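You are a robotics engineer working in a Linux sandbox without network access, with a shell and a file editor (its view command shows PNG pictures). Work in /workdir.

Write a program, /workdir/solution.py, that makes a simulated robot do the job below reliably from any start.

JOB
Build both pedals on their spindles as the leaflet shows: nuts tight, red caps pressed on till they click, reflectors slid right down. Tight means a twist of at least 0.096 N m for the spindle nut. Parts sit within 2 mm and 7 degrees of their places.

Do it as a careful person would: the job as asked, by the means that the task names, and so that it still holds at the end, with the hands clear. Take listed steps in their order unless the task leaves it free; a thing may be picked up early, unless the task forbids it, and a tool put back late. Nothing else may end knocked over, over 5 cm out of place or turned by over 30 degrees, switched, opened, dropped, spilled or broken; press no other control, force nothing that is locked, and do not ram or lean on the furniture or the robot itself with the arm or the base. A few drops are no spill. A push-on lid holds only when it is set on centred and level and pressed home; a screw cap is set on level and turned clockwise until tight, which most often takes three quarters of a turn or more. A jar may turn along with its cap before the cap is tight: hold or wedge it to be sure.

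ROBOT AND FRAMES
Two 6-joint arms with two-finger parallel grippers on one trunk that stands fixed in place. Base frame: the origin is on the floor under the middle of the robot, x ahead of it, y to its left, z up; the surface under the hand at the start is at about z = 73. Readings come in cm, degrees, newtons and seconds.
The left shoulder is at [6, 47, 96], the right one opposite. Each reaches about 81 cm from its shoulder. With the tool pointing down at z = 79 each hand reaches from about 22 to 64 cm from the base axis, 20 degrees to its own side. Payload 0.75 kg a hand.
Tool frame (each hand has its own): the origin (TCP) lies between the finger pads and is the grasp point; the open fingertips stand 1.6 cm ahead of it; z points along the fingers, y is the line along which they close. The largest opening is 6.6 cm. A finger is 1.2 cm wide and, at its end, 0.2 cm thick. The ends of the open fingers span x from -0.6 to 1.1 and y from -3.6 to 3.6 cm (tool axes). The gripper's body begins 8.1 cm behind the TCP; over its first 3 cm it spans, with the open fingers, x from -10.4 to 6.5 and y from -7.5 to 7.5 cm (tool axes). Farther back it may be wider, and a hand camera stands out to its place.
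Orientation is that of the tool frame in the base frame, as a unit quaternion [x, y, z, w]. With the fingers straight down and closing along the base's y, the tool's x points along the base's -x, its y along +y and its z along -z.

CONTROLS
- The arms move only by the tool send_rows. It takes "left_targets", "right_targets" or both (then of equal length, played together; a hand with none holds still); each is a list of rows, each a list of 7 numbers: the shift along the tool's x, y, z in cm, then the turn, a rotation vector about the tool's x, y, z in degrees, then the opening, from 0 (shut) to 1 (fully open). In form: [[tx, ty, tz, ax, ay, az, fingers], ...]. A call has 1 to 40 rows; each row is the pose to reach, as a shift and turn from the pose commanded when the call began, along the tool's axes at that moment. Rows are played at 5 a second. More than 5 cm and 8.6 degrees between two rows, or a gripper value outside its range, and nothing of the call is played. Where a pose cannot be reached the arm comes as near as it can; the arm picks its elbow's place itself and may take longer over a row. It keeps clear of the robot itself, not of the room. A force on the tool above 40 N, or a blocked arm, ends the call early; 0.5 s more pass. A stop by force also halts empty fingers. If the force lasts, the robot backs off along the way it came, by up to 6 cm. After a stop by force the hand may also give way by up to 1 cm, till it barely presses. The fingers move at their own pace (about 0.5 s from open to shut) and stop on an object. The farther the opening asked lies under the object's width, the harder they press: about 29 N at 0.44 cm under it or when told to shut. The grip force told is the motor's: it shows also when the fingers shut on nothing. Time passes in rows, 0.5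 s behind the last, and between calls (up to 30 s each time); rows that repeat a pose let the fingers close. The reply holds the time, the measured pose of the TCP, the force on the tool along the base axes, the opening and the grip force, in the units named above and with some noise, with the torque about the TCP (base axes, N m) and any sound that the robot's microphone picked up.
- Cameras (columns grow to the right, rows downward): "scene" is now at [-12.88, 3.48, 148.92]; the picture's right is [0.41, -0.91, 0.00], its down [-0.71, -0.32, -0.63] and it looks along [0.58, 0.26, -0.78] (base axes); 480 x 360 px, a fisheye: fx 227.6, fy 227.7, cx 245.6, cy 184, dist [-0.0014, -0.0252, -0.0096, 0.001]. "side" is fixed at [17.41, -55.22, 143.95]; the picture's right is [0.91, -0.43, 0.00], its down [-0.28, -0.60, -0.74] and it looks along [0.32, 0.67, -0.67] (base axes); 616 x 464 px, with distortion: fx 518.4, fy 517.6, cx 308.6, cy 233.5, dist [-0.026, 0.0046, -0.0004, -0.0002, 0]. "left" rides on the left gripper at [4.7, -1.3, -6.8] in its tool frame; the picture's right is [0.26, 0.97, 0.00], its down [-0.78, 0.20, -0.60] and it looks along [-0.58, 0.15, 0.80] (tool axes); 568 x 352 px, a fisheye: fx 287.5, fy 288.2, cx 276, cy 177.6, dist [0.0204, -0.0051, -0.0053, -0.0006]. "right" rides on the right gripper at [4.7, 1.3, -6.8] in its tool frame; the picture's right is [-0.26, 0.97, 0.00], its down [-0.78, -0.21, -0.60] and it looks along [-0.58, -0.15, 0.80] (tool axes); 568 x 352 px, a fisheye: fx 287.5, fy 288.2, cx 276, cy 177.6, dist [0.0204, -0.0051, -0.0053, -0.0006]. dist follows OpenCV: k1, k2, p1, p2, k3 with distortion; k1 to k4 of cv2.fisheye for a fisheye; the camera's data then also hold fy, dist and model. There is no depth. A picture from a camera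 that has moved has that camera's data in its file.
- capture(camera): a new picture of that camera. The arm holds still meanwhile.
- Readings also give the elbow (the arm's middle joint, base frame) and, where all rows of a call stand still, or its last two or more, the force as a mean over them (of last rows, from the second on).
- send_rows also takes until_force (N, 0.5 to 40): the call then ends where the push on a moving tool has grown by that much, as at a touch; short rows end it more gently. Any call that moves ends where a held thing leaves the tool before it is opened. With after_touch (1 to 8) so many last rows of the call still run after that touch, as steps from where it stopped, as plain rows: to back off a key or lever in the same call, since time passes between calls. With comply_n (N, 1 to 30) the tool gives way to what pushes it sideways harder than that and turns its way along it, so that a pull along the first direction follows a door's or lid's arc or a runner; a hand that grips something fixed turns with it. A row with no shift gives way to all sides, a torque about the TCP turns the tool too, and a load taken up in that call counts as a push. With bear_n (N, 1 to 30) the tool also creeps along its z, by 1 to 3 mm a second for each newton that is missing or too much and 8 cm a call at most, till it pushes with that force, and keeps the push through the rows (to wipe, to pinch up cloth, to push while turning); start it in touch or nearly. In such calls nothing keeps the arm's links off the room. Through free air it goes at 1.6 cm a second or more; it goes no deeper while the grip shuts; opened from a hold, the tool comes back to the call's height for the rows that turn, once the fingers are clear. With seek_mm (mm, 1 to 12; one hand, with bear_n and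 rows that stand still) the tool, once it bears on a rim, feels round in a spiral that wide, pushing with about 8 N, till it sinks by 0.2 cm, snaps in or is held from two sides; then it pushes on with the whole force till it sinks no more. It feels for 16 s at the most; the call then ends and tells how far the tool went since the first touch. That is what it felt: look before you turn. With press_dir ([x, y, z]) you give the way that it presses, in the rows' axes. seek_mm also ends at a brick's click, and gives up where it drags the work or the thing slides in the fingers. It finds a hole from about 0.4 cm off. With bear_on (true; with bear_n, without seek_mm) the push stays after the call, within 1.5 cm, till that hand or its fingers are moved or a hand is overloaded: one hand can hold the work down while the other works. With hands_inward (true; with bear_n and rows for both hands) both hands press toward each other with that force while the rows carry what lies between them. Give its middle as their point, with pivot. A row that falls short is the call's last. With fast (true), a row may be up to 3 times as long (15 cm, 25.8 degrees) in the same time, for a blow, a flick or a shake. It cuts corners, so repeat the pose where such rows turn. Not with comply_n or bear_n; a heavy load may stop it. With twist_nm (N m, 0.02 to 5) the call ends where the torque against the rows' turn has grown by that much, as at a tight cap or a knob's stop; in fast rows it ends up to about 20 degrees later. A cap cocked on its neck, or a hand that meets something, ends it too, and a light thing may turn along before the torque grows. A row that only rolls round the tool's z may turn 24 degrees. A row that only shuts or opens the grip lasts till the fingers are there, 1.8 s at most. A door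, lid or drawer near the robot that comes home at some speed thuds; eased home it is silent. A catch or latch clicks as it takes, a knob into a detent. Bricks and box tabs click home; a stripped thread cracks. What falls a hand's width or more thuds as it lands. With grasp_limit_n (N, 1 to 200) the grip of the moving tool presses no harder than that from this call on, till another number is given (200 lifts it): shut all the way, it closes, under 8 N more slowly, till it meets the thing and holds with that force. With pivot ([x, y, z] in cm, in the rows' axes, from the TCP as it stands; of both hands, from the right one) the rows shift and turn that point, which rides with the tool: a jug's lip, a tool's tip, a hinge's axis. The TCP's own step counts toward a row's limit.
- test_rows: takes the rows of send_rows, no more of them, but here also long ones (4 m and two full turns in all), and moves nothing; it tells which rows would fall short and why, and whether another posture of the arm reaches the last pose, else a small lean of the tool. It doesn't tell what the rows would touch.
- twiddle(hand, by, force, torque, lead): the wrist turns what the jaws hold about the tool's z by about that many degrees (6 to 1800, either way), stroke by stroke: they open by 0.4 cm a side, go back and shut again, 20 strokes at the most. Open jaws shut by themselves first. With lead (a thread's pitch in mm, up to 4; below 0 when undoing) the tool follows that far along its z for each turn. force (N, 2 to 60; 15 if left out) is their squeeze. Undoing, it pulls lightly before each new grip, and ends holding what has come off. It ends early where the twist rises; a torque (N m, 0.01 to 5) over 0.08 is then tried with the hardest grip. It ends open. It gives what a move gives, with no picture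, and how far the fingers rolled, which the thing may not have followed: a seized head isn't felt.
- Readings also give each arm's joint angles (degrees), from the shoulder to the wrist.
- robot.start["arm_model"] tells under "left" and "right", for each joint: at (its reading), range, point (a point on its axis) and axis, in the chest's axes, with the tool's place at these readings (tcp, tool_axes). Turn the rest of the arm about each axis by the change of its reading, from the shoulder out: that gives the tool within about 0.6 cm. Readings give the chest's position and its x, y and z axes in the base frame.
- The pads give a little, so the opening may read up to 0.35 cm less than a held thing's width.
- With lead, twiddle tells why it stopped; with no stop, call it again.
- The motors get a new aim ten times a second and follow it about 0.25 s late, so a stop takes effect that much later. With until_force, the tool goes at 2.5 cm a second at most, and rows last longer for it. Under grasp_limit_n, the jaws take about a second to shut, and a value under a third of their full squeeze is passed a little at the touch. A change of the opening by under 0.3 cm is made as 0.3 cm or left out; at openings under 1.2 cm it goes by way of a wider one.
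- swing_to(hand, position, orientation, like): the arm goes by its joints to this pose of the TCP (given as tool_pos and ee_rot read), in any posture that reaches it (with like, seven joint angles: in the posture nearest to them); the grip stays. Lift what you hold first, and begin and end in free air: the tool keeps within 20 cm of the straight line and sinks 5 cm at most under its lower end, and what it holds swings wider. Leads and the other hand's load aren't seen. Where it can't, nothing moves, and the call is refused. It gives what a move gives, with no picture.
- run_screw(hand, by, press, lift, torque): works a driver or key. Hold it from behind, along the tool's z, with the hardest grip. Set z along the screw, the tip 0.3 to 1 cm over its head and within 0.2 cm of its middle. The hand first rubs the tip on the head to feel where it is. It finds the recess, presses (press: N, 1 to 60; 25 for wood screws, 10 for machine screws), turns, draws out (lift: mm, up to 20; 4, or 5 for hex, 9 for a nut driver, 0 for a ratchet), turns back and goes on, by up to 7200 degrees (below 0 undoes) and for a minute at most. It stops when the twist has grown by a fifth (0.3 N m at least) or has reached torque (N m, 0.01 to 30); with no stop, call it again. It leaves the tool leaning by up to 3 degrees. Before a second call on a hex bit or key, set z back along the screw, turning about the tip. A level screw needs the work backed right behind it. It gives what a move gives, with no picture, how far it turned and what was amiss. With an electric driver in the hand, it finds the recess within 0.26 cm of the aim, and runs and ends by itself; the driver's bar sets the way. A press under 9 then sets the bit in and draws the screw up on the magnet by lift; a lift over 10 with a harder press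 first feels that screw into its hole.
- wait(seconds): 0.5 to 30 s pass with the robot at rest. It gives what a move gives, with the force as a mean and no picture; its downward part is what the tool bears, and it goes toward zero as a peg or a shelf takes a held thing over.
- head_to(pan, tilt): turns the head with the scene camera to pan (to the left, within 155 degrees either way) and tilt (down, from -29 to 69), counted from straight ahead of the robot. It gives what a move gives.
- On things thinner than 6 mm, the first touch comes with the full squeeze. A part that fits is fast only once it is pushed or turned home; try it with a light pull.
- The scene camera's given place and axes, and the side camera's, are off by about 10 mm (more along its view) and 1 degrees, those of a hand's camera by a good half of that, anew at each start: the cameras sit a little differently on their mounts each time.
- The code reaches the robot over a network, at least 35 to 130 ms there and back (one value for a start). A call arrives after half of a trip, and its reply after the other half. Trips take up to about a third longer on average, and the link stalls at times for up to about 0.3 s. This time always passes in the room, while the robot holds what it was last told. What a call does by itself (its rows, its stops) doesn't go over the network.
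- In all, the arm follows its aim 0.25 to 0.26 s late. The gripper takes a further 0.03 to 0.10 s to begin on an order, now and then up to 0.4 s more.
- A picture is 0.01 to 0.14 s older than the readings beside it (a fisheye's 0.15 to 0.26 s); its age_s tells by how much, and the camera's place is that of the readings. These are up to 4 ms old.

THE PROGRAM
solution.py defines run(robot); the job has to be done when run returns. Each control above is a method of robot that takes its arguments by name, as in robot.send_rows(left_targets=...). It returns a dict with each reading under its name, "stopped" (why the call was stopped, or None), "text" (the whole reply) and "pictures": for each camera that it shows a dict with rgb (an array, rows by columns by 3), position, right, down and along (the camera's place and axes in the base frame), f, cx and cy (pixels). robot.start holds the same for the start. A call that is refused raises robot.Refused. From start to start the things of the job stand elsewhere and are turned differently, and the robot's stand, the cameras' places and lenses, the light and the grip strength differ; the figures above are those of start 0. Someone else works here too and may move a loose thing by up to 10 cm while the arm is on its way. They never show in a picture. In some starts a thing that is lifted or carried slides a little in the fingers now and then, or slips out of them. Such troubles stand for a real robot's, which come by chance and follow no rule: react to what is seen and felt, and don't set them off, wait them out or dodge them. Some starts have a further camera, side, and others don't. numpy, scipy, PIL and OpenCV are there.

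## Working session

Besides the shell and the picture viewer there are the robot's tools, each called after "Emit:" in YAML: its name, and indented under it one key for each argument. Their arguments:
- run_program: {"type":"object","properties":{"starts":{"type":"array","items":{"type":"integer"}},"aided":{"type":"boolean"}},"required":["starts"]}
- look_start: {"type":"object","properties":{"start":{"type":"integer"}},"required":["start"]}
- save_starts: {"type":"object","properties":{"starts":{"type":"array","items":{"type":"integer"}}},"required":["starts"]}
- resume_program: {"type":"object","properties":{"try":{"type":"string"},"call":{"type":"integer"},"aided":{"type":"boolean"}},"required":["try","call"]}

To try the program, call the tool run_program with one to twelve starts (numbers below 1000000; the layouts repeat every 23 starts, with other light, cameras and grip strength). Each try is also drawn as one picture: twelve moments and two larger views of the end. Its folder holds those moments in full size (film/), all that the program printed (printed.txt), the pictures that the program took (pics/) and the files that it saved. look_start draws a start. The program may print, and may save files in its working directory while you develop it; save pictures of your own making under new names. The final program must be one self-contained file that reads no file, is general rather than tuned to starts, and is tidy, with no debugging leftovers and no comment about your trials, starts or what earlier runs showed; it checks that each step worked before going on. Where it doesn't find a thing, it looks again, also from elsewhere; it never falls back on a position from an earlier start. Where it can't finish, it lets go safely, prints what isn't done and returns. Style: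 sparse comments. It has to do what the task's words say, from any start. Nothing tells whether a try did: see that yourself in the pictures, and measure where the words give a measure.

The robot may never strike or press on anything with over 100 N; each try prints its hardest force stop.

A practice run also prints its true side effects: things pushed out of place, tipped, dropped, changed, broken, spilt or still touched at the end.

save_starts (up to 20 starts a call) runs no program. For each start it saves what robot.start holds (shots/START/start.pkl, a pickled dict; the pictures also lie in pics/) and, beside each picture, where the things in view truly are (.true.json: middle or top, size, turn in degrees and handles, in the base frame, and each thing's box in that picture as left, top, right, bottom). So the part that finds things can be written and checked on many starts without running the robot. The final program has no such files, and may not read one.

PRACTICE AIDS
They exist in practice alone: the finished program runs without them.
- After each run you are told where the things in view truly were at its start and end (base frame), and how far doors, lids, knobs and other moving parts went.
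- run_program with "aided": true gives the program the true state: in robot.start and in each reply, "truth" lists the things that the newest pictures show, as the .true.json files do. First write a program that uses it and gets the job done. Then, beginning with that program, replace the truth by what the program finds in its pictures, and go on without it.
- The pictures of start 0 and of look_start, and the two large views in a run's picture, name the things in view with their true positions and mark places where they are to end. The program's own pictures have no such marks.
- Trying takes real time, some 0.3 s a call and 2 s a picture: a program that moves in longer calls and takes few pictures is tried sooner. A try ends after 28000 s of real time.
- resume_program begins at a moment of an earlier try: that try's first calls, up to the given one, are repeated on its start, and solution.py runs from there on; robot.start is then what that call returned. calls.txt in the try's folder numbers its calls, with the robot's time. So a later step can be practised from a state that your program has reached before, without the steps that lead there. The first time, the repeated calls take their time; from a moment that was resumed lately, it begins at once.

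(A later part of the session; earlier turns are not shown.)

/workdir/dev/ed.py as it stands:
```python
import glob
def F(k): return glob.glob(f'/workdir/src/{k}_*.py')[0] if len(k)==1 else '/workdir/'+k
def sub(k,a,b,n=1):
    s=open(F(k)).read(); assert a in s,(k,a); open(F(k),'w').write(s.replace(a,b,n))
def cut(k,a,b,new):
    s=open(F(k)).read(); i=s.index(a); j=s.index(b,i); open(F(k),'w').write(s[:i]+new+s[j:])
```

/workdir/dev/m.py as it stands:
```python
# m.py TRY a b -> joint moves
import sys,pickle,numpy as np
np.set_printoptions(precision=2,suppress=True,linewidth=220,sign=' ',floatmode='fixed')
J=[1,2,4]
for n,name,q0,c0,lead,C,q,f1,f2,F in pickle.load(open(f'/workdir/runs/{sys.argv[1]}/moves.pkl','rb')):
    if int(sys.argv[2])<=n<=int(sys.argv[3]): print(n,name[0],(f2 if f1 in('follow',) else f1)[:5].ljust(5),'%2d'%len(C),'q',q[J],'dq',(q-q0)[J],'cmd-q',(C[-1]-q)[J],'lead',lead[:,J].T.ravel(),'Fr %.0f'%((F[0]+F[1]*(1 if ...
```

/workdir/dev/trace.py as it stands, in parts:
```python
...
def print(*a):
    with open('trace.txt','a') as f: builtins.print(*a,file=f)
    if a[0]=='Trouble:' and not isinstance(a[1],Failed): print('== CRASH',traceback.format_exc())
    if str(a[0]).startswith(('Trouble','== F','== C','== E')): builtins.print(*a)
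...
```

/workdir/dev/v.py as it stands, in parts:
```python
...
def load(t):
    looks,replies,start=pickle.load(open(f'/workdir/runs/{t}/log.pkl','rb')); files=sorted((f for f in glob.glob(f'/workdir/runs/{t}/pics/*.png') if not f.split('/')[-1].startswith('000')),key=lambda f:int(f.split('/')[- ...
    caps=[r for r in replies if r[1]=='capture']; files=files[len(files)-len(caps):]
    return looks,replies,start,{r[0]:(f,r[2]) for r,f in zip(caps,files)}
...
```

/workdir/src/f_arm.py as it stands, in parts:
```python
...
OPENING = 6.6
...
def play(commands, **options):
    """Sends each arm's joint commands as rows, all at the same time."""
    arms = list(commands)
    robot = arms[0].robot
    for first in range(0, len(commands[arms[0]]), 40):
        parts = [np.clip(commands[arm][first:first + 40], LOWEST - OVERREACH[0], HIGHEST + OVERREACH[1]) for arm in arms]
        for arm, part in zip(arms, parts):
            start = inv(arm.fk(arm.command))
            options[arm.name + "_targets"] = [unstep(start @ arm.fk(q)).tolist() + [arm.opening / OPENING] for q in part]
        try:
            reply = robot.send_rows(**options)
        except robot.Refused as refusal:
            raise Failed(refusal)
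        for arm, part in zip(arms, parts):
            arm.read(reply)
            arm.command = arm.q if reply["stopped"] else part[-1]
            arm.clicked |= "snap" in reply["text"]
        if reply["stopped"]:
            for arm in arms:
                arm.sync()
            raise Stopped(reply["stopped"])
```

Emit:
run_program:
  starts: [27,36,38,40,45,31,35,26]
  aided: true

```text
start 27: the program ran to its end; ended at 2058 s after 1441 calls; force stops 0; side effects: none; picture: runs/050_start27/film.png
truly, at the start (base frame, cm): pedal body middle [68.0, 13.5, 77.7], turned 51.0 degrees; pedal bearing middle [55.5, 21.0, 75.3], turned -90.0 degrees; amber reflector middle [54.5, 29.0, 77.0], turned -90.0 degrees; amber reflector middle [54.5, 34.5, 77.0], turned -90.0 degrees; pedal body middle [61.1, -12.9, 77.7], turned 123.0 degrees; pedal bearing middle [55.5, -12.0, 75.3], turned -90.0 degrees; amber reflector middle [54.5, -20.0, 77.0], turned -90.0 degrees; amber reflector middle [54.5, -25.5, 77.0], turned -90.0 degrees; spindle nut middle [47.8, 14.3, 74.6], turned -178.0 degrees; dust cap middle [37.0, 22.8, 74.1], turned -77.0 degrees; spindle nut middle [40.5, -10.7, 73.9], turned 90.0 degrees; dust cap middle [36.8, -15.0, 74.1], turned -29.0 degrees; blue nipple driver middle [36.2, 54.0, 79.6], turned -90.0 degrees; pedal parts board middle [56.5, 4.5, 74.7], turned -90.0 degrees; pedal holder middle [58.5, 4.5, 79.6], turned -90.0 degrees; driver holder middle [36.0, 54.0, 75.3], turned -90.0 degrees
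truly, at the end (base frame, cm): pedal body middle [58.5, 10.7, 80.3], turned 91.0 degrees; pedal bearing middle [58.5, 10.7, 83.7], turned -134.0 degrees; amber reflector middle [58.4, 14.6, 80.3], turned -89.0 degrees; amber reflector middle [58.5, 6.7, 80.3], turned -89.0 degrees; pedal body middle [58.5, -1.7, 80.3], turned -90.0 degrees; pedal bearing middle [58.5, -1.7, 83.7], turned -34.0 degrees; amber reflector middle [58.5, -5.5, 80.3], turned -90.0 degrees; amber reflector middle [58.5, 2.2, 80.3], turned -90.0 degrees; spindle nut middle [58.5, 10.7, 84.4], turned 148.0 degrees; dust cap middle [58.5, 10.7, 84.3], turned 153.0 degrees; spindle nut middle [58.5, -1.7, 84.4], turned -41.0 degrees; dust cap middle [58.5, -1.7, 84.3], turned -91.0 degrees; blue nipple driver middle [36.2, 54.0, 79.6], turned -90.0 degrees; rim plug middle [25.3, 52.6, 75.2], turned -90.0 degrees; rim plug middle [21.7, 52.6, 75.2], turned -90.0 degrees; driver holder middle [36.0, 54.0, 75.3], turned -90.0 degrees
Trouble: a nut does not lie as it seemed to
== END call 1441 cpu 56

start 36: the program ran to its end; ended at 1884 s after 1272 calls; force stops 0; side effects: none; picture: runs/050_start36/film.png
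truly, at the start (base frame, cm): pedal body middle [68.7, 17.7, 77.7], turned -122.0 degrees; pedal bearing middle [55.5, 21.0, 75.3], turned -90.0 degrees; amber reflector middle [54.5, 29.0, 77.0], turned -90.0 degrees; amber reflector middle [54.5, 34.5, 77.0], turned -90.0 degrees; pedal body middle [68.3, -15.1, 77.7], turned -52.0 degrees; pedal bearing middle [55.5, -12.0, 75.3], turned -90.0 degrees; amber reflector middle [54.5, -20.0, 77.0], turned -90.0 degrees; amber reflector middle [54.5, -25.5, 77.0], turned -90.0 degrees; spindle nut middle [37.1, 22.2, 73.4], turned -29.0 degrees; dust cap middle [49.0, 26.4, 75.3], turned -30.0 degrees; spindle nut middle [44.4, -15.3, 74.6], turned 150.0 degrees; dust cap middle [37.6, -17.6, 74.1], turned 125.0 degrees; pedal parts board middle [56.5, 4.5, 74.7], turned -90.0 degrees; pedal holder middle [58.5, 4.5, 79.6], turned -90.0 degrees; blue nipple driver middle [36.2, 54.0, 79.6], turned -90.0 degrees; rim plug middle [25.3, 52.6, 75.2], turned -90.0 degrees
truly, at the end (base frame, cm): pedal body middle [58.3, 10.6, 80.3], turned 91.0 degrees; pedal bearing middle [58.3, 10.6, 83.7], turned -109.0 degrees; amber reflector middle [58.2, 14.4, 80.3], turned -89.0 degrees; amber reflector middle [58.3, 6.6, 80.3], turned -89.0 degrees; pedal body middle [58.5, -1.8, 80.3], turned -89.0 degrees; pedal bearing middle [58.5, -1.8, 83.7], turned -79.0 degrees; amber reflector middle [58.6, -5.7, 80.3], turned -89.0 degrees; amber reflector middle [58.4, 2.1, 80.3], turned -89.0 degrees; spindle nut middle [58.2, 10.6, 84.4], turned 171.0 degrees; dust cap middle [58.3, 10.6, 84.3], turned 131.0 degrees; spindle nut middle [58.5, -1.8, 84.4], turned -156.0 degrees; dust cap middle [58.5, -1.8, 84.3], turned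 -13.0 degrees; blue nipple driver middle [36.2, 54.0, 79.6], turned -90.0 degrees; driver holder middle [36.0, 54.0, 75.3], turned -90.0 degrees; plug rack middle [23.5, 58.0, 74.1], turned -90.0 degrees
== END call 1272 cpu 52

start 38: the program ran to its end; ended at 2003 s after 1425 calls; force stops 0; side effects: none; picture: runs/050_start38/film.png
truly, at the start (base frame, cm): pedal body middle [62.5, 12.7, 77.7], turned 21.0 degrees; pedal bearing middle [55.5, 11.0, 75.3], turned -90.0 degrees; amber reflector middle [54.5, 19.0, 77.0], turned -90.0 degrees; amber reflector middle [54.5, 24.5, 77.0], turned -90.0 degrees; pedal body middle [63.2, -24.3, 77.7], turned 87.0 degrees; pedal bearing middle [55.5, -22.0, 75.3], turned -90.0 degrees; amber reflector middle [54.5, -30.0, 77.0], turned -90.0 degrees; amber reflector middle [54.5, -35.5, 77.0], turned -90.0 degrees; spindle nut middle [47.6, 1.0, 74.6], turned -59.0 degrees; dust cap middle [36.5, 16.5, 74.1], turned -105.0 degrees; spindle nut middle [44.7, -21.4, 74.6], turned -11.0 degrees; dust cap middle [38.1, -26.8, 74.1], turned -45.0 degrees; pedal parts board middle [56.5, -5.5, 74.7], turned -90.0 degrees; pedal holder middle [58.5, -5.5, 79.6], turned -90.0 degrees; blue nipple driver middle [36.2, 44.0, 79.6], turned -90.0 degrees; rim plug middle [25.3, 42.6, 75.2], turned -90.0 degrees
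truly, at the end (base frame, cm): pedal body middle [58.5, 0.9, 80.3], turned 88.0 degrees; pedal bearing middle [58.5, 0.9, 83.7], turned -102.0 degrees; amber reflector middle [58.6, 4.8, 80.3], turned -92.0 degrees; amber reflector middle [58.4, -3.0, 80.3], turned -92.0 degrees; pedal body middle [58.4, -11.5, 80.3], turned 87.0 degrees; pedal bearing middle [58.4, -11.5, 83.7], turned -32.0 degrees; amber reflector middle [58.1, -15.3, 80.3], turned -93.0 degrees; amber reflector middle [58.6, -7.5, 80.3], turned -93.0 degrees; spindle nut middle [58.5, 0.9, 84.4], turned -119.0 degrees; dust cap middle [58.5, 0.9, 84.3], turned 123.0 degrees; spindle nut middle [58.4, -11.5, 84.4], turned -150.0 degrees; dust cap middle [58.4, -11.5, 84.3], turned 130.0 degrees; blue nipple driver middle [36.2, 44.0, 79.6], turned -90.0 degrees; driver holder middle [36.0, 44.0, 75.3], turned -90.0 degrees; plug rack middle [23.5, 48.0, 74.1], turned -90.0 degrees; front wheel middle [35.5, 69.5, 93.0], turned -90.0 degrees
== END call 1425 cpu 51

start 40: the program ran to its end; ended at 2069 s after 1498 calls; force stops 0; side effects: none; picture: runs/050_start40/film.png
truly, at the start (base frame, cm): pedal body middle [63.2, 8.8, 77.7], turned 1.0 degrees; pedal bearing middle [55.5, 11.0, 75.3], turned -90.0 degrees; amber reflector middle [54.5, 19.0, 77.0], turned -90.0 degrees; amber reflector middle [54.5, 24.5, 77.0], turned -90.0 degrees; pedal body middle [62.9, -23.3, 77.7], turned 29.0 degrees; pedal bearing middle [55.5, -22.0, 75.3], turned -90.0 degrees; amber reflector middle [54.5, -30.0, 77.0], turned -90.0 degrees; amber reflector middle [54.5, -35.5, 77.0], turned -90.0 degrees; spindle nut middle [48.3, 5.9, 74.6], turned -109.0 degrees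; dust cap middle [36.4, 8.9, 74.1], turned -69.0 degrees; spindle nut middle [31.3, -22.4, 73.4], turned 37.0 degrees; dust cap middle [42.2, -28.4, 75.3], turned -80.0 degrees; pedal parts board middle [56.5, -5.5, 74.7], turned -90.0 degrees; pedal holder middle [58.5, -5.5, 79.6], turned -90.0 degrees; blue nipple driver middle [36.2, 44.0, 79.6], turned -90.0 degrees; driver holder middle [36.0, 44.0, 75.3], turned -90.0 degrees
truly, at the end (base frame, cm): pedal body middle [58.6, 1.0, 80.3], turned -91.0 degrees; pedal bearing middle [58.6, 1.0, 83.7], turned -101.0 degrees; amber reflector middle [58.6, 4.8, 80.3], turned -91.0 degrees; amber reflector middle [58.5, -3.0, 80.3], turned -91.0 degrees; pedal body middle [58.2, -11.5, 80.3], turned 88.0 degrees; pedal bearing middle [58.2, -11.5, 83.7], turned -86.0 degrees; amber reflector middle [58.1, -15.3, 80.3], turned -92.0 degrees; amber reflector middle [58.3, -7.5, 80.3], turned -92.0 degrees; spindle nut middle [58.6, 0.9, 84.4], turned -81.0 degrees; dust cap middle [58.6, 1.0, 84.3], turned 127.0 degrees; spindle nut middle [58.2, -11.4, 84.4], turned -115.0 degrees; dust cap middle [58.2, -11.5, 84.3], turned 139.0 degrees; blue nipple driver middle [36.2, 44.0, 79.6], turned -90.0 degrees; rim plug middle [25.3, 42.6, 75.2], turned -90.0 degrees; rim plug middle [21.7, 42.6, 75.2], turned -90.0 degrees; rim plug middle [25.3, 46.2, 75.2], turned -90.0 degrees
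== END call 1498 cpu 56

start 45: the program ran to its end; ended at 11 s after 56 calls; force stops 0; side effects: none; picture: runs/050_start45/film.png
truly, at the start (base frame, cm): pedal body middle [67.8, 20.3, 77.7], turned -40.0 degrees; pedal bearing middle [55.5, 21.0, 75.3], turned -90.0 degrees; amber reflector middle [54.5, 29.0, 77.0], turned -90.0 degrees; amber reflector middle [54.5, 34.5, 77.0], turned -90.0 degrees; pedal body middle [63.3, -13.6, 77.7], turned -18.0 degrees; pedal bearing middle [55.5, -12.0, 75.3], turned -90.0 degrees; amber reflector middle [54.5, -20.0, 77.0], turned -90.0 degrees; amber reflector middle [54.5, -25.5, 77.0], turned -90.0 degrees; spindle nut middle [40.2, 14.8, 73.9], turned -88.0 degrees; dust cap middle [49.2, 27.3, 75.3], turned 59.0 degrees; spindle nut middle [48.6, -12.7, 74.6], turned 141.0 degrees; dust cap middle [35.9, -18.1, 74.1], turned 163.0 degrees; blue nipple driver middle [36.2, 54.0, 79.6], turned -90.0 degrees; pedal parts board middle [56.5, 4.5, 74.7], turned -90.0 degrees; pedal holder middle [58.5, 4.5, 79.6], turned -90.0 degrees; driver holder middle [36.0, 54.0, 75.3], turned -90.0 degrees
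truly, at the end (base frame, cm): pedal body middle [67.8, 20.3, 77.7], turned -40.0 degrees; pedal bearing middle [55.5, 21.0, 75.3], turned -90.0 degrees; amber reflector middle [54.5, 29.0, 77.0], turned -90.0 degrees; amber reflector middle [54.5, 34.5, 77.0], turned -90.0 degrees; pedal body middle [63.3, -13.6, 77.7], turned -18.0 degrees; pedal bearing middle [55.5, -12.0, 75.3], turned -90.0 degrees; amber reflector middle [54.5, -20.0, 77.0], turned -90.0 degrees; amber reflector middle [54.5, -25.5, 77.0], turned -90.0 degrees; spindle nut middle [40.2, 14.8, 73.9], turned -88.0 degrees; dust cap middle [49.2, 27.3, 75.3], turned 59.0 degrees; spindle nut middle [48.6, -12.7, 74.6], turned 141.0 degrees; dust cap middle [35.9, -18.1, 74.1], turned 163.0 degrees; blue nipple driver middle [36.2, 54.0, 79.6], turned -90.0 degrees; pedal parts board middle [56.5, 4.5, 74.7], turned -90.0 degrees; pedal holder middle [58.5, 4.5, 79.6], turned -90.0 degrees; driver holder middle [36.0, 54.0, 75.3], turned -90.0 degrees
Trouble: 1.0015151515151517 is not a number from 0 to 1
Trouble: 1.0015151515151517 is not a number from 0 to 1
Trouble: 1.0015151515151517 is not a number from 0 to 1
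Trouble: 1.0015151515151517 is not a number from 0 to 1
Trouble: 1.0015151515151517 is not a number from 0 to 1
Trouble: 1.0015151515151517 is not a number from 0 to 1
Trouble: 1.0015151515151517 is not a number from 0 to 1
== FAILED finding the board

start 31: the program ran to its end; ended at 1973 s after 1331 calls; force stops 0; side effects: none; picture: runs/050_start31/film.png
truly, at the start (base frame, cm): pedal body middle [61.5, 26.7, 77.7], turned 25.0 degrees; pedal bearing middle [55.5, 21.0, 75.3], turned -90.0 degrees; amber reflector middle [54.5, 29.0, 77.0], turned -90.0 degrees; amber reflector middle [54.5, 34.5, 77.0], turned -90.0 degrees; pedal body middle [68.5, -5.0, 77.7], turned 93.0 degrees; pedal bearing middle [55.5, -12.0, 75.3], turned -90.0 degrees; amber reflector middle [54.5, -20.0, 77.0], turned -90.0 degrees; amber reflector middle [54.5, -25.5, 77.0], turned -90.0 degrees; spindle nut middle [38.5, 11.7, 73.4], turned 135.0 degrees; dust cap middle [44.3, 26.9, 75.3], turned -109.0 degrees; spindle nut middle [47.7, -10.9, 74.6], turned -77.0 degrees; dust cap middle [39.4, -15.1, 74.1], turned 102.0 degrees; pedal parts board middle [56.5, 4.5, 74.7], turned -90.0 degrees; pedal holder middle [58.5, 4.5, 79.6], turned -90.0 degrees; blue nipple driver middle [36.2, 54.0, 79.6], turned -90.0 degrees; rim plug middle [25.3, 52.6, 75.2], turned -90.0 degrees
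truly, at the end (base frame, cm): pedal body middle [58.8, 10.6, 80.3], turned -90.0 degrees; pedal bearing middle [58.8, 10.6, 83.7], turned -152.0 degrees; amber reflector middle [58.7, 14.5, 80.3], turned -90.0 degrees; amber reflector middle [58.8, 6.7, 80.3], turned -90.0 degrees; pedal body middle [58.7, -1.8, 80.3], turned 91.0 degrees; pedal bearing middle [58.7, -1.8, 83.7], turned -83.0 degrees; amber reflector middle [58.7, -5.7, 80.3], turned -89.0 degrees; amber reflector middle [58.6, 2.1, 80.3], turned -89.0 degrees; spindle nut middle [58.8, 10.6, 84.4], turned -69.0 degrees; dust cap middle [58.8, 10.6, 84.3], turned 64.0 degrees; spindle nut middle [58.7, -1.8, 84.4], turned -22.0 degrees; dust cap middle [58.7, -1.8, 84.3], turned 141.0 degrees; blue nipple driver middle [36.2, 54.0, 79.6], turned -90.0 degrees; rim plug middle [25.3, 52.6, 75.2], turned -90.0 degrees; rim plug middle [21.7, 52.6, 75.2], turned -90.0 degrees; driver holder middle [36.0, 54.0, 75.3], turned -90.0 degrees
Trouble: the fingers do not get down to a body
Trouble: the fingers do not get down to a body
== END call 1331 cpu 53

start 35: the program ran to its end; ended at 1881 s after 1307 calls; force stops 0; side effects: none; picture: runs/050_start35/film.png
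truly, at the start (base frame, cm): pedal body middle [63.3, 21.0, 77.7], turned -63.0 degrees; pedal bearing middle [55.5, 21.0, 75.3], turned -90.0 degrees; amber reflector middle [54.5, 29.0, 77.0], turned -90.0 degrees; amber reflector middle [54.5, 34.5, 77.0], turned -90.0 degrees; pedal body middle [59.4, -15.8, 77.7], turned 92.0 degrees; pedal bearing middle [55.5, -12.0, 75.3], turned -90.0 degrees; amber reflector middle [54.5, -20.0, 77.0], turned -90.0 degrees; amber reflector middle [54.5, -25.5, 77.0], turned -90.0 degrees; spindle nut middle [39.7, 19.1, 73.9], turned 92.0 degrees; dust cap middle [49.2, 29.9, 75.3], turned 29.0 degrees; spindle nut middle [49.7, -12.5, 74.6], turned -63.0 degrees; dust cap middle [41.3, -15.2, 75.3], turned -23.0 degrees; blue nipple driver middle [36.2, 54.0, 79.6], turned -90.0 degrees; pedal parts board middle [56.5, 4.5, 74.7], turned -90.0 degrees; pedal holder middle [58.5, 4.5, 79.6], turned -90.0 degrees; rim plug middle [25.3, 52.6, 75.2], turned -90.0 degrees
truly, at the end (base frame, cm): pedal body middle [58.8, 10.7, 80.3], turned -91.0 degrees; pedal bearing middle [58.8, 10.7, 83.7], turned -102.0 degrees; amber reflector middle [58.8, 14.6, 80.3], turned -91.0 degrees; amber reflector middle [58.7, 6.8, 80.3], turned -91.0 degrees; pedal body middle [58.7, -1.7, 80.3], turned 90.0 degrees; pedal bearing middle [58.7, -1.7, 83.7], turned -82.0 degrees; amber reflector middle [58.6, -5.6, 80.3], turned -90.0 degrees; amber reflector middle [58.6, 2.3, 80.3], turned -90.0 degrees; spindle nut middle [58.8, 10.7, 84.4], turned -157.0 degrees; dust cap middle [58.8, 10.7, 84.3], turned 160.0 degrees; spindle nut middle [58.7, -1.7, 84.4], turned -41.0 degrees; dust cap middle [58.7, -1.7, 84.3], turned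 2.0 degrees; blue nipple driver middle [36.2, 54.0, 79.6], turned -90.0 degrees; rim plug middle [25.3, 52.6, 75.2], turned -90.0 degrees; rim plug middle [21.7, 52.6, 75.2], turned -90.0 degrees; driver holder middle [36.0, 54.0, 75.3], turned -90.0 degrees
== END call 1307 cpu 47

start 26: the program ran to its end; ended at 1817 s after 1240 calls; force stops 0; side effects: none; picture: runs/050_start26/film.png
truly, at the start (base frame, cm): pedal body middle [68.2, 16.2, 77.7], turned 100.0 degrees; pedal bearing middle [55.5, 21.0, 75.3], turned -90.0 degrees; amber reflector middle [54.5, 29.0, 77.0], turned -90.0 degrees; amber reflector middle [54.5, 34.5, 77.0], turned -90.0 degrees; pedal body middle [59.5, -12.4, 77.7], turned -89.0 degrees; pedal bearing middle [55.5, -12.0, 75.3], turned -90.0 degrees; amber reflector middle [54.5, -20.0, 77.0], turned -90.0 degrees; amber reflector middle [54.5, -25.5, 77.0], turned -90.0 degrees; spindle nut middle [32.8, 19.2, 73.4], turned 166.0 degrees; dust cap middle [38.3, 25.4, 74.1], turned -161.0 degrees; spindle nut middle [47.4, -15.5, 74.6], turned 136.0 degrees; dust cap middle [46.5, -20.0, 75.3], turned -90.0 degrees; blue nipple driver middle [36.2, 54.0, 79.6], turned -90.0 degrees; pedal holder middle [58.5, 4.5, 79.6], turned -90.0 degrees; pedal parts board middle [56.5, 4.5, 74.7], turned -90.0 degrees
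truly, at the end (base frame, cm): pedal body middle [58.5, 10.6, 80.3], turned 91.0 degrees; pedal bearing middle [58.5, 10.6, 83.7], turned -150.0 degrees; amber reflector middle [58.4, 14.5, 80.3], turned -89.0 degrees; amber reflector middle [58.5, 6.7, 80.3], turned -90.0 degrees; pedal body middle [58.7, -1.8, 80.3], turned -88.0 degrees; pedal bearing middle [58.6, -1.8, 83.7], turned -111.0 degrees; amber reflector middle [58.7, -5.6, 80.3], turned -88.0 degrees; amber reflector middle [58.5, 2.1, 80.3], turned -88.0 degrees; spindle nut middle [58.5, 10.6, 84.4], turned -18.0 degrees; dust cap middle [58.5, 10.6, 84.3], turned -19.0 degrees; spindle nut middle [58.7, -1.8, 84.4], turned 161.0 degrees; dust cap middle [58.7, -1.8, 84.3], turned -25.0 degrees; blue nipple driver middle [36.2, 54.0, 79.6], turned -90.0 degrees; rim plug middle [25.3, 52.6, 75.2], turned -90.0 degrees; rim plug middle [21.7, 52.6, 75.2], turned -90.0 degrees; driver holder middle [36.0, 54.0, 75.3], turned -90.0 degrees
== END call 1240 cpu 49
```

```bash
cd /workdir/dev; python - <<'E'
from ed import *
sub('f',"+ [arm.opening / OPENING] for q in part]","+ [min(arm.opening / OPENING, 1)] for q in part]")
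E
cd ../runs; for d in 050*; do echo "## $d"; grep -a "stroke (True" $d/trace.txt; grep -a -B6 "^Trouble" $d/trace.txt | cut -c1-170 | head -24; done; cat ../dev/r.py
```

```text
## 050_start26
603   stroke (True, np.float64(-9.0), 0.22, 1.67)
730   stroke (True, np.float64(10.0), 0.23, 1.67)
## 050_start27
735   stroke (True, np.float64(23.0), 0.24, 1.65)
853   stroke (True, np.float64(-8.0), 0.22, 1.66)
97   look r b1.00 h- 0.81 bod[-24.15 -31.85   1.44] t[1. 1.] y-16 [err[-0.1 -0.1  0.1] T0 z1.3 Y-17] in[-3.63  0.05  6.7 ]
102   sink 0.11 off[0 0] at[0.11 0.07] F[-1.4 -1.5  8.2]
106   look r b0.96 h- 0.85 bod[-24.19 -31.96  -1.2 ] t[ 0. -0.] y-17 [err[-0.1 -0.2  0. ] T0 z-1.2 Y-17]
106 pick ('nut[-10.78   9.78   0.01] t[-0.  0.] y-0', 'left', 'tilt 0 az -190 flip 1 open 3.6')
114   look l b1.00 h0.78 0.00 nut[-10.78   9.77   0.01] t[-0.  0.] y-0 [err[-1.7 -4.8  0.1] T0 z0.0 Y179]
114 lose nut
Trouble: a nut does not lie as it seemed to
## 050_start31
731   stroke (True, np.float64(-56.0), 0.2, 1.68)
849   stroke (True, np.float64(-29.0), 0.23, 1.68)
325   look l b0.97 h0.92 0.99 bod[-0.01  6.18  2.66] t[0. 0.] y-90 [err[ 0.  -0.   0.1] T0 z2.6 Y-91] LOW:bearing0.38
== 4 the right body call 325 cpu 18
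325 pick ('bod[22.97 -5.04 -0.01] t[-0. -0.] y94', 'right', 'tilt 45 az -137 flip 1 open 4.3')
333   look r b0.96 h- 1.00 bod[22.99 -5.04 -0.02] t[ 0. -0.] y94 [err[ 0.1  0.1 -0. ] T0 z0.0 Y93] LOW:bearing0.00
336   look r b0.95 h- 0.97 bod[23.   -5.04 -0.02] t[ 0. -0.] y94 [err[ 0.1  0.1 -0. ] T0 z0.0 Y93] LOW:bearing0.00
345   look r b0.97 h- 0.96 bod[23.   -5.04 -0.02] t[ 0. -0.] y94 [err[ 0.1  0.1 -0. ] T0 z0.0 Y93]
Trouble: the fingers do not get down to a body
353 pick ('bod[23.   -5.04 -0.02] t[ 0. -0.] y94', 'right', 'tilt 45 az -137 flip 1 open 4.3')
359   look r b0.93 h- 0.68 bod[23.01 -5.04 -0.02] t[ 0. -0.] y94 [err[ 0.   0.1 -0. ] T0 z0.0 Y90] LOW:bearing0.00
362   look r b0.91 h- 0.56 bod[23.01 -5.05 -0.02] t[ 0. -0.] y94 [err[ 0.   0.1 -0. ] T0 z0.0 Y90] LOW:bearing0.00
371   look r b0.95 h- 0.56 bod[23.01 -5.05 -0.02] t[ 0. -0.] y94 [err[ 0.   0.1 -0. ] T0 z0.0 Y90]
Trouble: the fingers do not get down to a body
## 050_start35
653   stroke (True, np.float64(29.0), 0.24, 1.67)
766   stroke (True, np.float64(-24.0), 0.22, 1.64)
## 050_start36
674   stroke (True, np.float64(139.0), 0.22, 1.66)
797   stroke (True, np.float64(-8.0), 0.22, 1.66)
## 050_start38
659   stroke (True, np.float64(24.0), 0.24, 1.66)
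806   stroke (True, np.float64(-31.0), 0.21, 1.66)
## 050_start40
700   stroke (True, np.float64(27.0), 0.22, 1.67)
835   stroke (True, np.float64(10.0), 0.22, 1.67)
## 050_start45
== 0 finding the board call 0 cpu 1
Trouble: 1.0015151515151517 is not a number from 0 to 1
Trouble: 1.0015151515151517 is not a number from 0 to 1
Trouble: 1.0015151515151517 is not a number from 0 to 1
Trouble: 1.0015151515151517 is not a number from 0 to 1
Trouble: 1.0015151515151517 is not a number from 0 to 1
Trouble: 1.0015151515151517 is not a number from 0 to 1
Trouble: 1.0015151515151517 is not a number from 0 to 1
# r.py TRY a b [hand] -> readings
import sys,pickle,numpy as np
sys.path.insert(0,'/workdir/dev')

np.set_printoptions(precision=2,suppress=True,linewidth=200)
looks,replies,start=pickle.load(open(f'/workdir/runs/{sys.argv[1]}/log.pkl','rb'))
for n,name,r in replies:
    if int(sys.argv[2])<=n<=int(sys.argv[3]) and 'time' in r:
        print(n,name[:5],r['time'],*[f"| {h[0]} {r[h+'_tool_pos']} F{r[h+'_force']} w{r[h+'_width']} g{r[h+'_grip_force']}"+(f" q{r[h+'_joint angles']}" if len(sys.argv)>5 else '') for h in ('left','right') if len(sys.argv)<5 or h[0] in sys.argv[4]])
```

```bash
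cd /workdir/dev; cat > tw.py <<'E'
# tw.py TRY.. : twist readings in the last strokes
import sys,pickle,numpy as np
np.set_printoptions(precision=2,suppress=True,linewidth=220)
for t in sys.argv[1:]:
    M=pickle.load(open(f'/workdir/runs/{t}/moves.pkl','rb'))
    for h in ('left','right'):
        S=[(m[0],m[6][5],m[9][5]) for m in M if m[1]==h and m[8]=='stroke']
        print(t,h,' '.join('%.0f:%.2f'%(q,z) for n,q,z in S[-16:]))
E
python tw.py 050_start{26,27,31,35,36,38,40}; grep -a -A14 "^353 pick" ../runs/050_start31/trace.txt | cut -c1-170; python r.py 050_start31 336 352 r q; python m.py 050_start31 336 352 | cut -c1-200
```

```text
050_start26 left -168:0.03 -167:-0.01 -167:0.06 -167:0.05 -167:0.02 -168:0.02 14:0.00 10:0.16 7:0.17 4:0.18 0:0.13 -3:0.11 -6:0.19 -9:0.22
050_start26 right 167:0.06 168:0.02 168:0.00 167:0.02 167:0.00 167:0.03 -15:-0.05 -12:0.20 -8:0.17 -6:0.17 -2:0.14 1:0.13 4:0.11 8:0.18 10:0.23
050_start27 left -168:0.04 -168:0.03 -168:0.04 -168:0.03 -167:0.01 -167:0.02 33:-0.05 29:0.17 26:0.17 23:0.24
050_start27 right 168:0.05 168:0.03 168:0.03 168:0.01 168:0.03 167:0.02 -29:-0.03 -26:0.20 -23:0.18 -20:0.18 -17:0.15 -14:0.15 -11:0.17 -8:0.22
050_start31 left -168:0.00 -167:0.04 -168:0.04 -167:0.05 -168:-0.01 -168:0.01 -36:-0.01 -40:0.19 -43:0.17 -46:0.18 -50:0.18 -53:0.17 -56:0.20
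050_start31 right 167:0.07 168:0.05 167:0.04 168:0.03 167:0.07 167:0.05 -34:-0.04 -31:0.20 -29:0.23
050_start35 left -168:0.00 -168:0.01 -168:-0.01 -168:0.05 -168:0.01 -168:0.02 32:-0.01 29:0.24
050_start35 right 167:0.07 168:0.03 168:-0.01 168:0.04 168:0.03 168:0.05 -28:0.10 -24:0.22
050_start36 left -11:0.12 -14:0.12 -17:0.15 -20:0.16 -24:0.20 -27:0.14 -30:0.16 -167:0.14 162:0.11 159:0.16 156:0.17 152:0.19 148:0.06 145:0.18 142:0.19 139:0.22
050_start36 right 167:0.08 167:0.02 168:0.02 167:0.04 167:0.02 168:0.02 -11:-0.04 -8:0.22
050_start38 left -167:0.04 -167:0.06 -167:-0.01 -168:0.03 -167:0.01 -168:-0.01 30:0.07 27:0.17 24:0.24
050_start38 right 168:0.03 168:-0.01 168:0.03 167:0.02 167:-0.02 168:0.02 -34:0.04 -31:0.21
050_start40 left -167:0.06 -168:0.03 -168:0.04 -168:0.05 -168:0.03 -168:0.03 30:-0.01 27:0.22
050_start40 right 167:0.01 -34:0.00 -31:0.14 -27:0.14 -24:0.12 -21:0.17 -18:0.16 -14:0.15 -11:0.18 -8:0.19 -5:0.14 -2:0.12 2:0.08 5:0.19 8:0.20 10:0.22
353 pick ('bod[23.   -5.04 -0.02] t[ 0. -0.] y94', 'right', 'tilt 45 az -137 flip 1 open 4.3')
359   look r b0.93 h- 0.68 bod[23.01 -5.04 -0.02] t[ 0. -0.] y94 [err[ 0.   0.1 -0. ] T0 z0.0 Y90] LOW:bearing0.00
362   look r b0.91 h- 0.56 bod[23.01 -5.05 -0.02] t[ 0. -0.] y94 [err[ 0.   0.1 -0. ] T0 z0.0 Y90] LOW:bearing0.00
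371   look r b0.95 h- 0.56 bod[23.01 -5.05 -0.02] t[ 0. -0.] y94 [err[ 0.   0.1 -0. ] T0 z0.0 Y90]
Trouble: the fingers do not get down to a body
379 pick ('bod[23.01 -5.05 -0.02] t[ 0. -0.] y94', 'right', 'tilt 45 az -137 flip 1 open 4.3')
384   look r b0.95 h- 0.57 bod[23.01 -5.05 -0.02] t[ 0. -0.] y94 [err[ 0.  0. -0.] T0 z0.0 Y90] LOW:bearing0.00
387   look r b0.91 h- 0.51 bod[23.01 -5.05 -0.02] t[ 0. -0.] y94 [err[ 0.  0. -0.] T0 z0.0 Y90] LOW:bearing0.00
394   look r b0.94 h- 0.51 bod[23.01 -5.05 -0.02] t[ 0. -0.] y94 [err[ 0.  0. -0.] T0 z0.0 Y90]
396   attach 2.4
399   look r b0.25 h- 0.91 bod[22.87 -5.12  1.8 ] t[-0. -1.] y88 [err[ 0.1  0.  -0. ] T1 z1.7 Y87] in[-4.41 -0.04  6.  ] LOW:board0.25 LOW:bearing0.00
406   look r b0.95 h- 0.96 bod[-0.3  -6.28 11.47] t[ 0. -0.] y30 [err[ 0.  -0.1 -0. ] T1 z11.5 Y29] in[-4.41 -0.05  6.  ] LOW:bearing0.14 LOW:reflector0.38
416   look r b0.87 h- 0.95 bod[-0.21 -6.17 11.14] t[ 1. -0.] y30 [err[ 0.  -0.1  0. ] T1 z11.1 Y29] in[-4.4  -0.06  6.  ] LOW:bearing0.14
426   look r b0.90 h1.00 0.95 bod[-0.13 -6.34 10.85] t[0. 0.] y30 [err[ 0.1 -0.  -0.1] T0 z10.8 Y29] in[-4.4  -0.06  6.01] LOW:bearing0.14
456   sink -0.01 off[0 0] at[-0.07  0.17] F[-2.1 -1.8  3.6]
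337 send_ 495.4 | r [67.16, -6.63, 83.53] F[15.7, 9.0, -2.0] w4.25 g0.0 q[30.9, 64.8, 0.0, 36.9, 16.8, 33.6, 162.0]
338 send_ 497.6 | r [66.79, -6.84, 82.54] F[13.4, 8.0, -2.5] w4.25 g0.2 q[30.9, 64.9, 0.0, 38.4, 17.1, 33.0, 161.4]
339 send_ 498.6 | r [66.97, -6.86, 83.05] F[-10.4, -5.5, -0.8] w4.25 g0.0 q[30.8, 64.7, 0.0, 37.6, 17.0, 33.7, 161.4]
340 send_ 500.4 | r [67.16, -6.82, 83.28] F[17.2, 9.6, -3.6] w4.25 g0.0 q[30.8, 64.8, 0.0, 37.5, 16.9, 33.2, 161.2]
341 send_ 502.5 | r [66.93, -6.67, 82.93] F[-7.5, -3.2, 1.1] w4.25 g0.1 q[31.0, 64.7, 0.0, 38.2, 17.6, 32.7, 160.6]
342 send_ 504.7 | r [67.13, -6.82, 82.77] F[-14.8, -8.6, 0.9] w4.25 g0.0 q[30.8, 65.4, 0.0, 36.9, 17.1, 33.4, 160.9]
343 send_ 505.9 | r [67.26, -6.8, 82.64] F[3.6, 1.8, 2.6] w4.25 g0.2 q[30.8, 65.7, 0.0, 36.9, 17.1, 32.8, 161.0]
344 send_ 506.7 | r [67.17, -6.87, 82.5] F[-12.5, -6.9, 0.2] w4.25 g0.1 q[30.8, 65.6, 0.0, 37.1, 17.1, 33.0, 161.0]
346 send_ 509.0 | r [67.07, -6.68, 82.14] F[-3.3, -2.4, 2.6] w4.25 g0.2 q[30.8, 66.1, 0.0, 37.0, 18.4, 32.7, 160.7]
347 send_ 510.8 | r [67.12, -6.92, 81.81] F[11.4, 6.4, -1.4] w4.25 g0.1 q[30.6, 66.1, 0.0, 37.4, 18.4, 32.4, 160.5]
348 send_ 512.8 | r [67.09, -6.88, 81.84] F[9.6, 5.4, -3.1] w4.25 g0.0 q[30.7, 66.1, 0.0, 37.6, 18.3, 32.2, 160.4]
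349 send_ 513.6 | r [67.03, -6.8, 81.88] F[7.5, 3.8, -4.1] w4.25 g0.1 q[30.7, 66.0, 0.0, 37.6, 18.3, 32.2, 160.6]
350 send_ 514.7 | r [67.16, -6.91, 81.88] F[13.2, 7.4, -3.9] w4.25 g0.1 q[30.7, 65.9, 0.0, 37.9, 18.3, 31.7, 160.5]
351 send_ 515.7 | r [67.06, -6.84, 81.88] F[5.3, 3.2, -3.8] w4.25 g0.1 q[30.7, 65.9, 0.0, 38.0, 18.2, 31.9, 160.7]
352 send_ 517.1 | r [67.03, -6.83, 81.93] F[4.1, 2.3, -4.3] w4.25 g0.0 q[30.8, 65.8, 0.0, 37.9, 18.2, 32.1, 160.6]
337 r nudge  8 q [ 64.82  36.92  33.54] dq [ 0.07 -0.12 -0.99] cmd-q [-2.89 -0.07 -0.09] lead [-2.68 -0.35 -0.69  0.31 -0.35  0.20] Fr 17
338 r nudge  8 q [ 64.81  38.44  33.03] dq [-0.01  1.51 -0.51] cmd-q [-1.59 -1.70  0.97] lead [-2.75 -0.35 -0.69  0.31 -0.32  0.20] Fr 15
339 r nudge  2 q [ 64.77  37.62  33.72] dq [-0.04 -0.82  0.69] cmd-q [-1.58 -1.31  0.27] lead [-2.75 -0.35 -0.69  0.31 -0.32  0.24] Fr -11
340 r nudge  6 q [ 64.77  37.47  33.20] dq [ 0.00 -0.15 -0.52] cmd-q [-3.11 -0.07 -0.33] lead [-2.75 -0.35 -0.77  0.31 -0.32  0.24] Fr 19
341 r nudge  8 q [ 64.76  38.15  32.67] dq [-0.01  0.68 -0.52] cmd-q [-1.62 -0.91  0.09] lead [-2.88 -0.35 -0.77  0.31 -0.32  0.24] Fr -8
342 r nudge  8 q [ 65.52  36.81  33.50] dq [ 0.76 -1.34  0.83] cmd-q [-0.56 -0.51 -0.12] lead [-2.88 -0.35 -0.77  0.31 -0.28  0.24] Fr -17
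343 r nudge  3 q [ 65.71  36.85  32.84] dq [ 0.19  0.04 -0.66] cmd-q [-0.35 -0.24 -0.10] lead [-2.88 -0.42 -0.72  0.31 -0.28  0.20] Fr 4
344 r rest   1 q [ 65.58  37.20  32.98] dq [-0.14  0.35  0.14] cmd-q [-1.50 -0.55 -0.17] lead [-2.88 -0.40 -0.72  0.31 -0.26  0.20] Fr -14
346 r nudge  8 q [ 66.12  36.96  32.69] dq [ 0.48 -0.09 -0.46] cmd-q [-0.57 -0.11 -0.21] lead [-2.88 -0.40 -0.72  0.31 -0.26  0.20] Fr -4
347 r nudge  6 q [ 66.12  37.47  32.39] dq [ 0.01  0.51 -0.30] cmd-q [-1.68 -0.71  0.29] lead [-2.88 -0.46 -0.72  0.31 -0.26  0.20] Fr 13
348 r nudge  7 q [ 66.09  37.55  32.26] dq [-0.04  0.08 -0.13] cmd-q [-3.08 -0.28 -0.30] lead [-2.88 -0.46 -0.72  0.31 -0.26  0.20] Fr 11
349 r nudge  1 q [ 66.06  37.54  32.25] dq [-0.03 -0.01 -0.01] cmd-q [-3.15 -0.19 -0.37] lead [-2.95 -0.46 -0.72  0.31 -0.26  0.20] Fr 8
350 r nudge  2 q [ 65.94  37.89  31.72] dq [-0.12  0.35 -0.53] cmd-q [-3.12 -0.55  0.15] lead [-3.02 -0.46 -0.72  0.31 -0.27  0.20] Fr 15
351 r nudge  2 q [ 65.92  37.87  31.95] dq [-0.02 -0.02  0.23] cmd-q [-3.27 -0.18 -0.17] lead [-3.05 -0.46 -0.72  0.31 -0.23  0.20] Fr 6
352 l rest   4 q [-21.03 122.44  66.43] dq [-0.51 -0.12 -0.02] cmd-q [-0.93 -0.36  0.04] lead [-2.62 -0.25 -0.95 -0.00 -0.23  0.27] Fr 2
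```

```bash
cd /workdir/runs; for d in 04[3-9]* 050*; do [ -f $d/trace.txt ] && echo "$d: $(grep -a '^Trouble' $d/trace.txt | cut -c10-60 | uniq -c | tr -s ' ' | tr '\n' ';' | cut -c1-330)"; done; grep -a -l "left the tool" */trace.txt */printed.txt; ls 050_start27; head -c 1500 050_start27/calls.txt
```

```text
044_start9:  1 the grip on a nut is not right; 1 stopped in row 5 (right hand): the force on the too;
045_start0:  1 a bearing does not go home; 2 the grip on a nut is not right; 1 the fingers do not get down to the holder; 1 a holder does not lie as it seemed to; 3 a holder has been moved;
045_start18:  2 a nut does not lie as it seemed to; 1 a reflector does not lie as it seemed to; 1 a holder does not lie as it seemed to; 4 a holder has been moved;
045_start2:  1 the grip on a spindle is not right; 1 the fingers do not get down to the holder;
045_start20:  2 the fingers do not get down to the holder;
045_start4:  3 the grip on a spindle is not right; 1 the fingers do not get down to the holder;
045_start7:  2 the fingers do not get down to the holder;
046_start0: 
047_start0: 
047_start11:  1 a bearing does not go down; 1 stopped in row 4 (right hand): the held thing left ; 1 a bearing does not go home; 7 a nut does not go down;
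047_start14:  1 a nut has been moved;
047_start18:  1 the grip on a cap is not right;
047_start19: 
047_start3:  1 a body does not go down; 7 a bearing does not go home;
048_start5:  1 forced drop; 1 a bearing does not sit right; 6 a bearing is nowhere to be seen;
048_start9:  1 forced drop; 1 a bearing does not sit right; 1 forced drop; 1 a nut does not sit right; 6 a nut lies where no hand can take it;
049_start5:  1 a bearing does not sit right; 5 a bearing does not go down; 2 forced drop; 6 a cap lies where no hand can take it;
050_start26: 
050_start27:  1 a nut does not lie as it seemed to;
050_start31:  2 the fingers do not get down to a body;
050_start35: 
050_start36: 
050_start38: 
050_start40: 
050_start45:  7 1.0015151515151517 is not a number from 0 to 1;
047_start0/trace.txt
047_start11/trace.txt
035_start0/printed.txt
042_start9/printed.txt
043_start13/printed.txt
047_start11/printed.txt
calls.txt
ck0.pkl
ck1.pkl
ck10.pkl
ck11.pkl
ck12.pkl
ck13.pkl
ck14.pkl
ck15.pkl
ck16.pkl
ck17.pkl
ck2.pkl
ck3.pkl
ck4.pkl
ck5.pkl
ck6.pkl
ck7.pkl
ck8.pkl
ck9.pkl
film
film.png
log.pkl
moves.pkl
pics
printed.txt
solution.py
trace.txt
1 0.8 s swing_to
2 5.2 s send_rows
3 5.9 s swing_to
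4 10.2 s send_rows
5 11.5 s head_to
6 11.6 s capture
7 20.2 s send_rows
8 22.6 s send_rows
9 23.3 s send_rows
10 24.2 s swing_to
11 25.4 s send_rows
12 25.4 s capture
13 26.6 s send_rows
14 27.3 s send_rows
15 27.4 s capture
16 29.6 s send_rows
17 30.5 s send_rows
18 31.2 s swing_to
19 32.0 s send_rows
20 32.0 s capture
21 33.4 s send_rows
22 34.1 s send_rows
23 34.9 s swing_to
24 35.6 s send_rows
25 35.7 s capture
26 37.8 s send_rows
27 38.5 s send_rows
28 39.3 s swing_to
29 40.0 s send_rows
30 40.0 s capture
31 41.7 s send_rows
32 42.4 s send_rows
33 43.2 s swing_to
34 43.2 s capture
35 51.9 s send_rows
36 53.3 s send_rows
37 54.0 s swing_to
38 54.1 s capture
39 56.1 s send_rows
40 56.9 s send_rows
41 57.6 s swing_to
42 66.5 s send_rows
43 68.8 s send_rows
44 69.6 s swing_to
45 70.7 s send_rows
46 70.8 s capture
47 71.9 s send_rows
48 72.7 s send_rows
49 72.7 s capture
50 74.3 s swing_to
51 75.6 s send_rows
52 75.7 s capture
53 77.2 s send_rows
54 77.9 s send_rows
55 78.7 s swing_to
56 78.7 s capture
57 80.5 s send_rows
58 81.3 s swing_to
59 82.0 s send_rows
60 82.1 s capture
61 83.7 s send_rows
62 84.4 s send_rows
63 85.2 s swing_to
64 85.3 s capture
65 94.0 s send_rows
66 95.3 s send_rows
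67 96.1 s swing_to
68 96.1 s capture
69 110.6 s send_rows
70 111.7 s send_rows
71 112.5 s swing_to
72 113.2 s send_rows
73 113.3 s capture
74 114.3 s send_rows
75 115.1 s send_rows
76 115.1 s capture
77 116.2 s send_rows
78 116.9 s send
```

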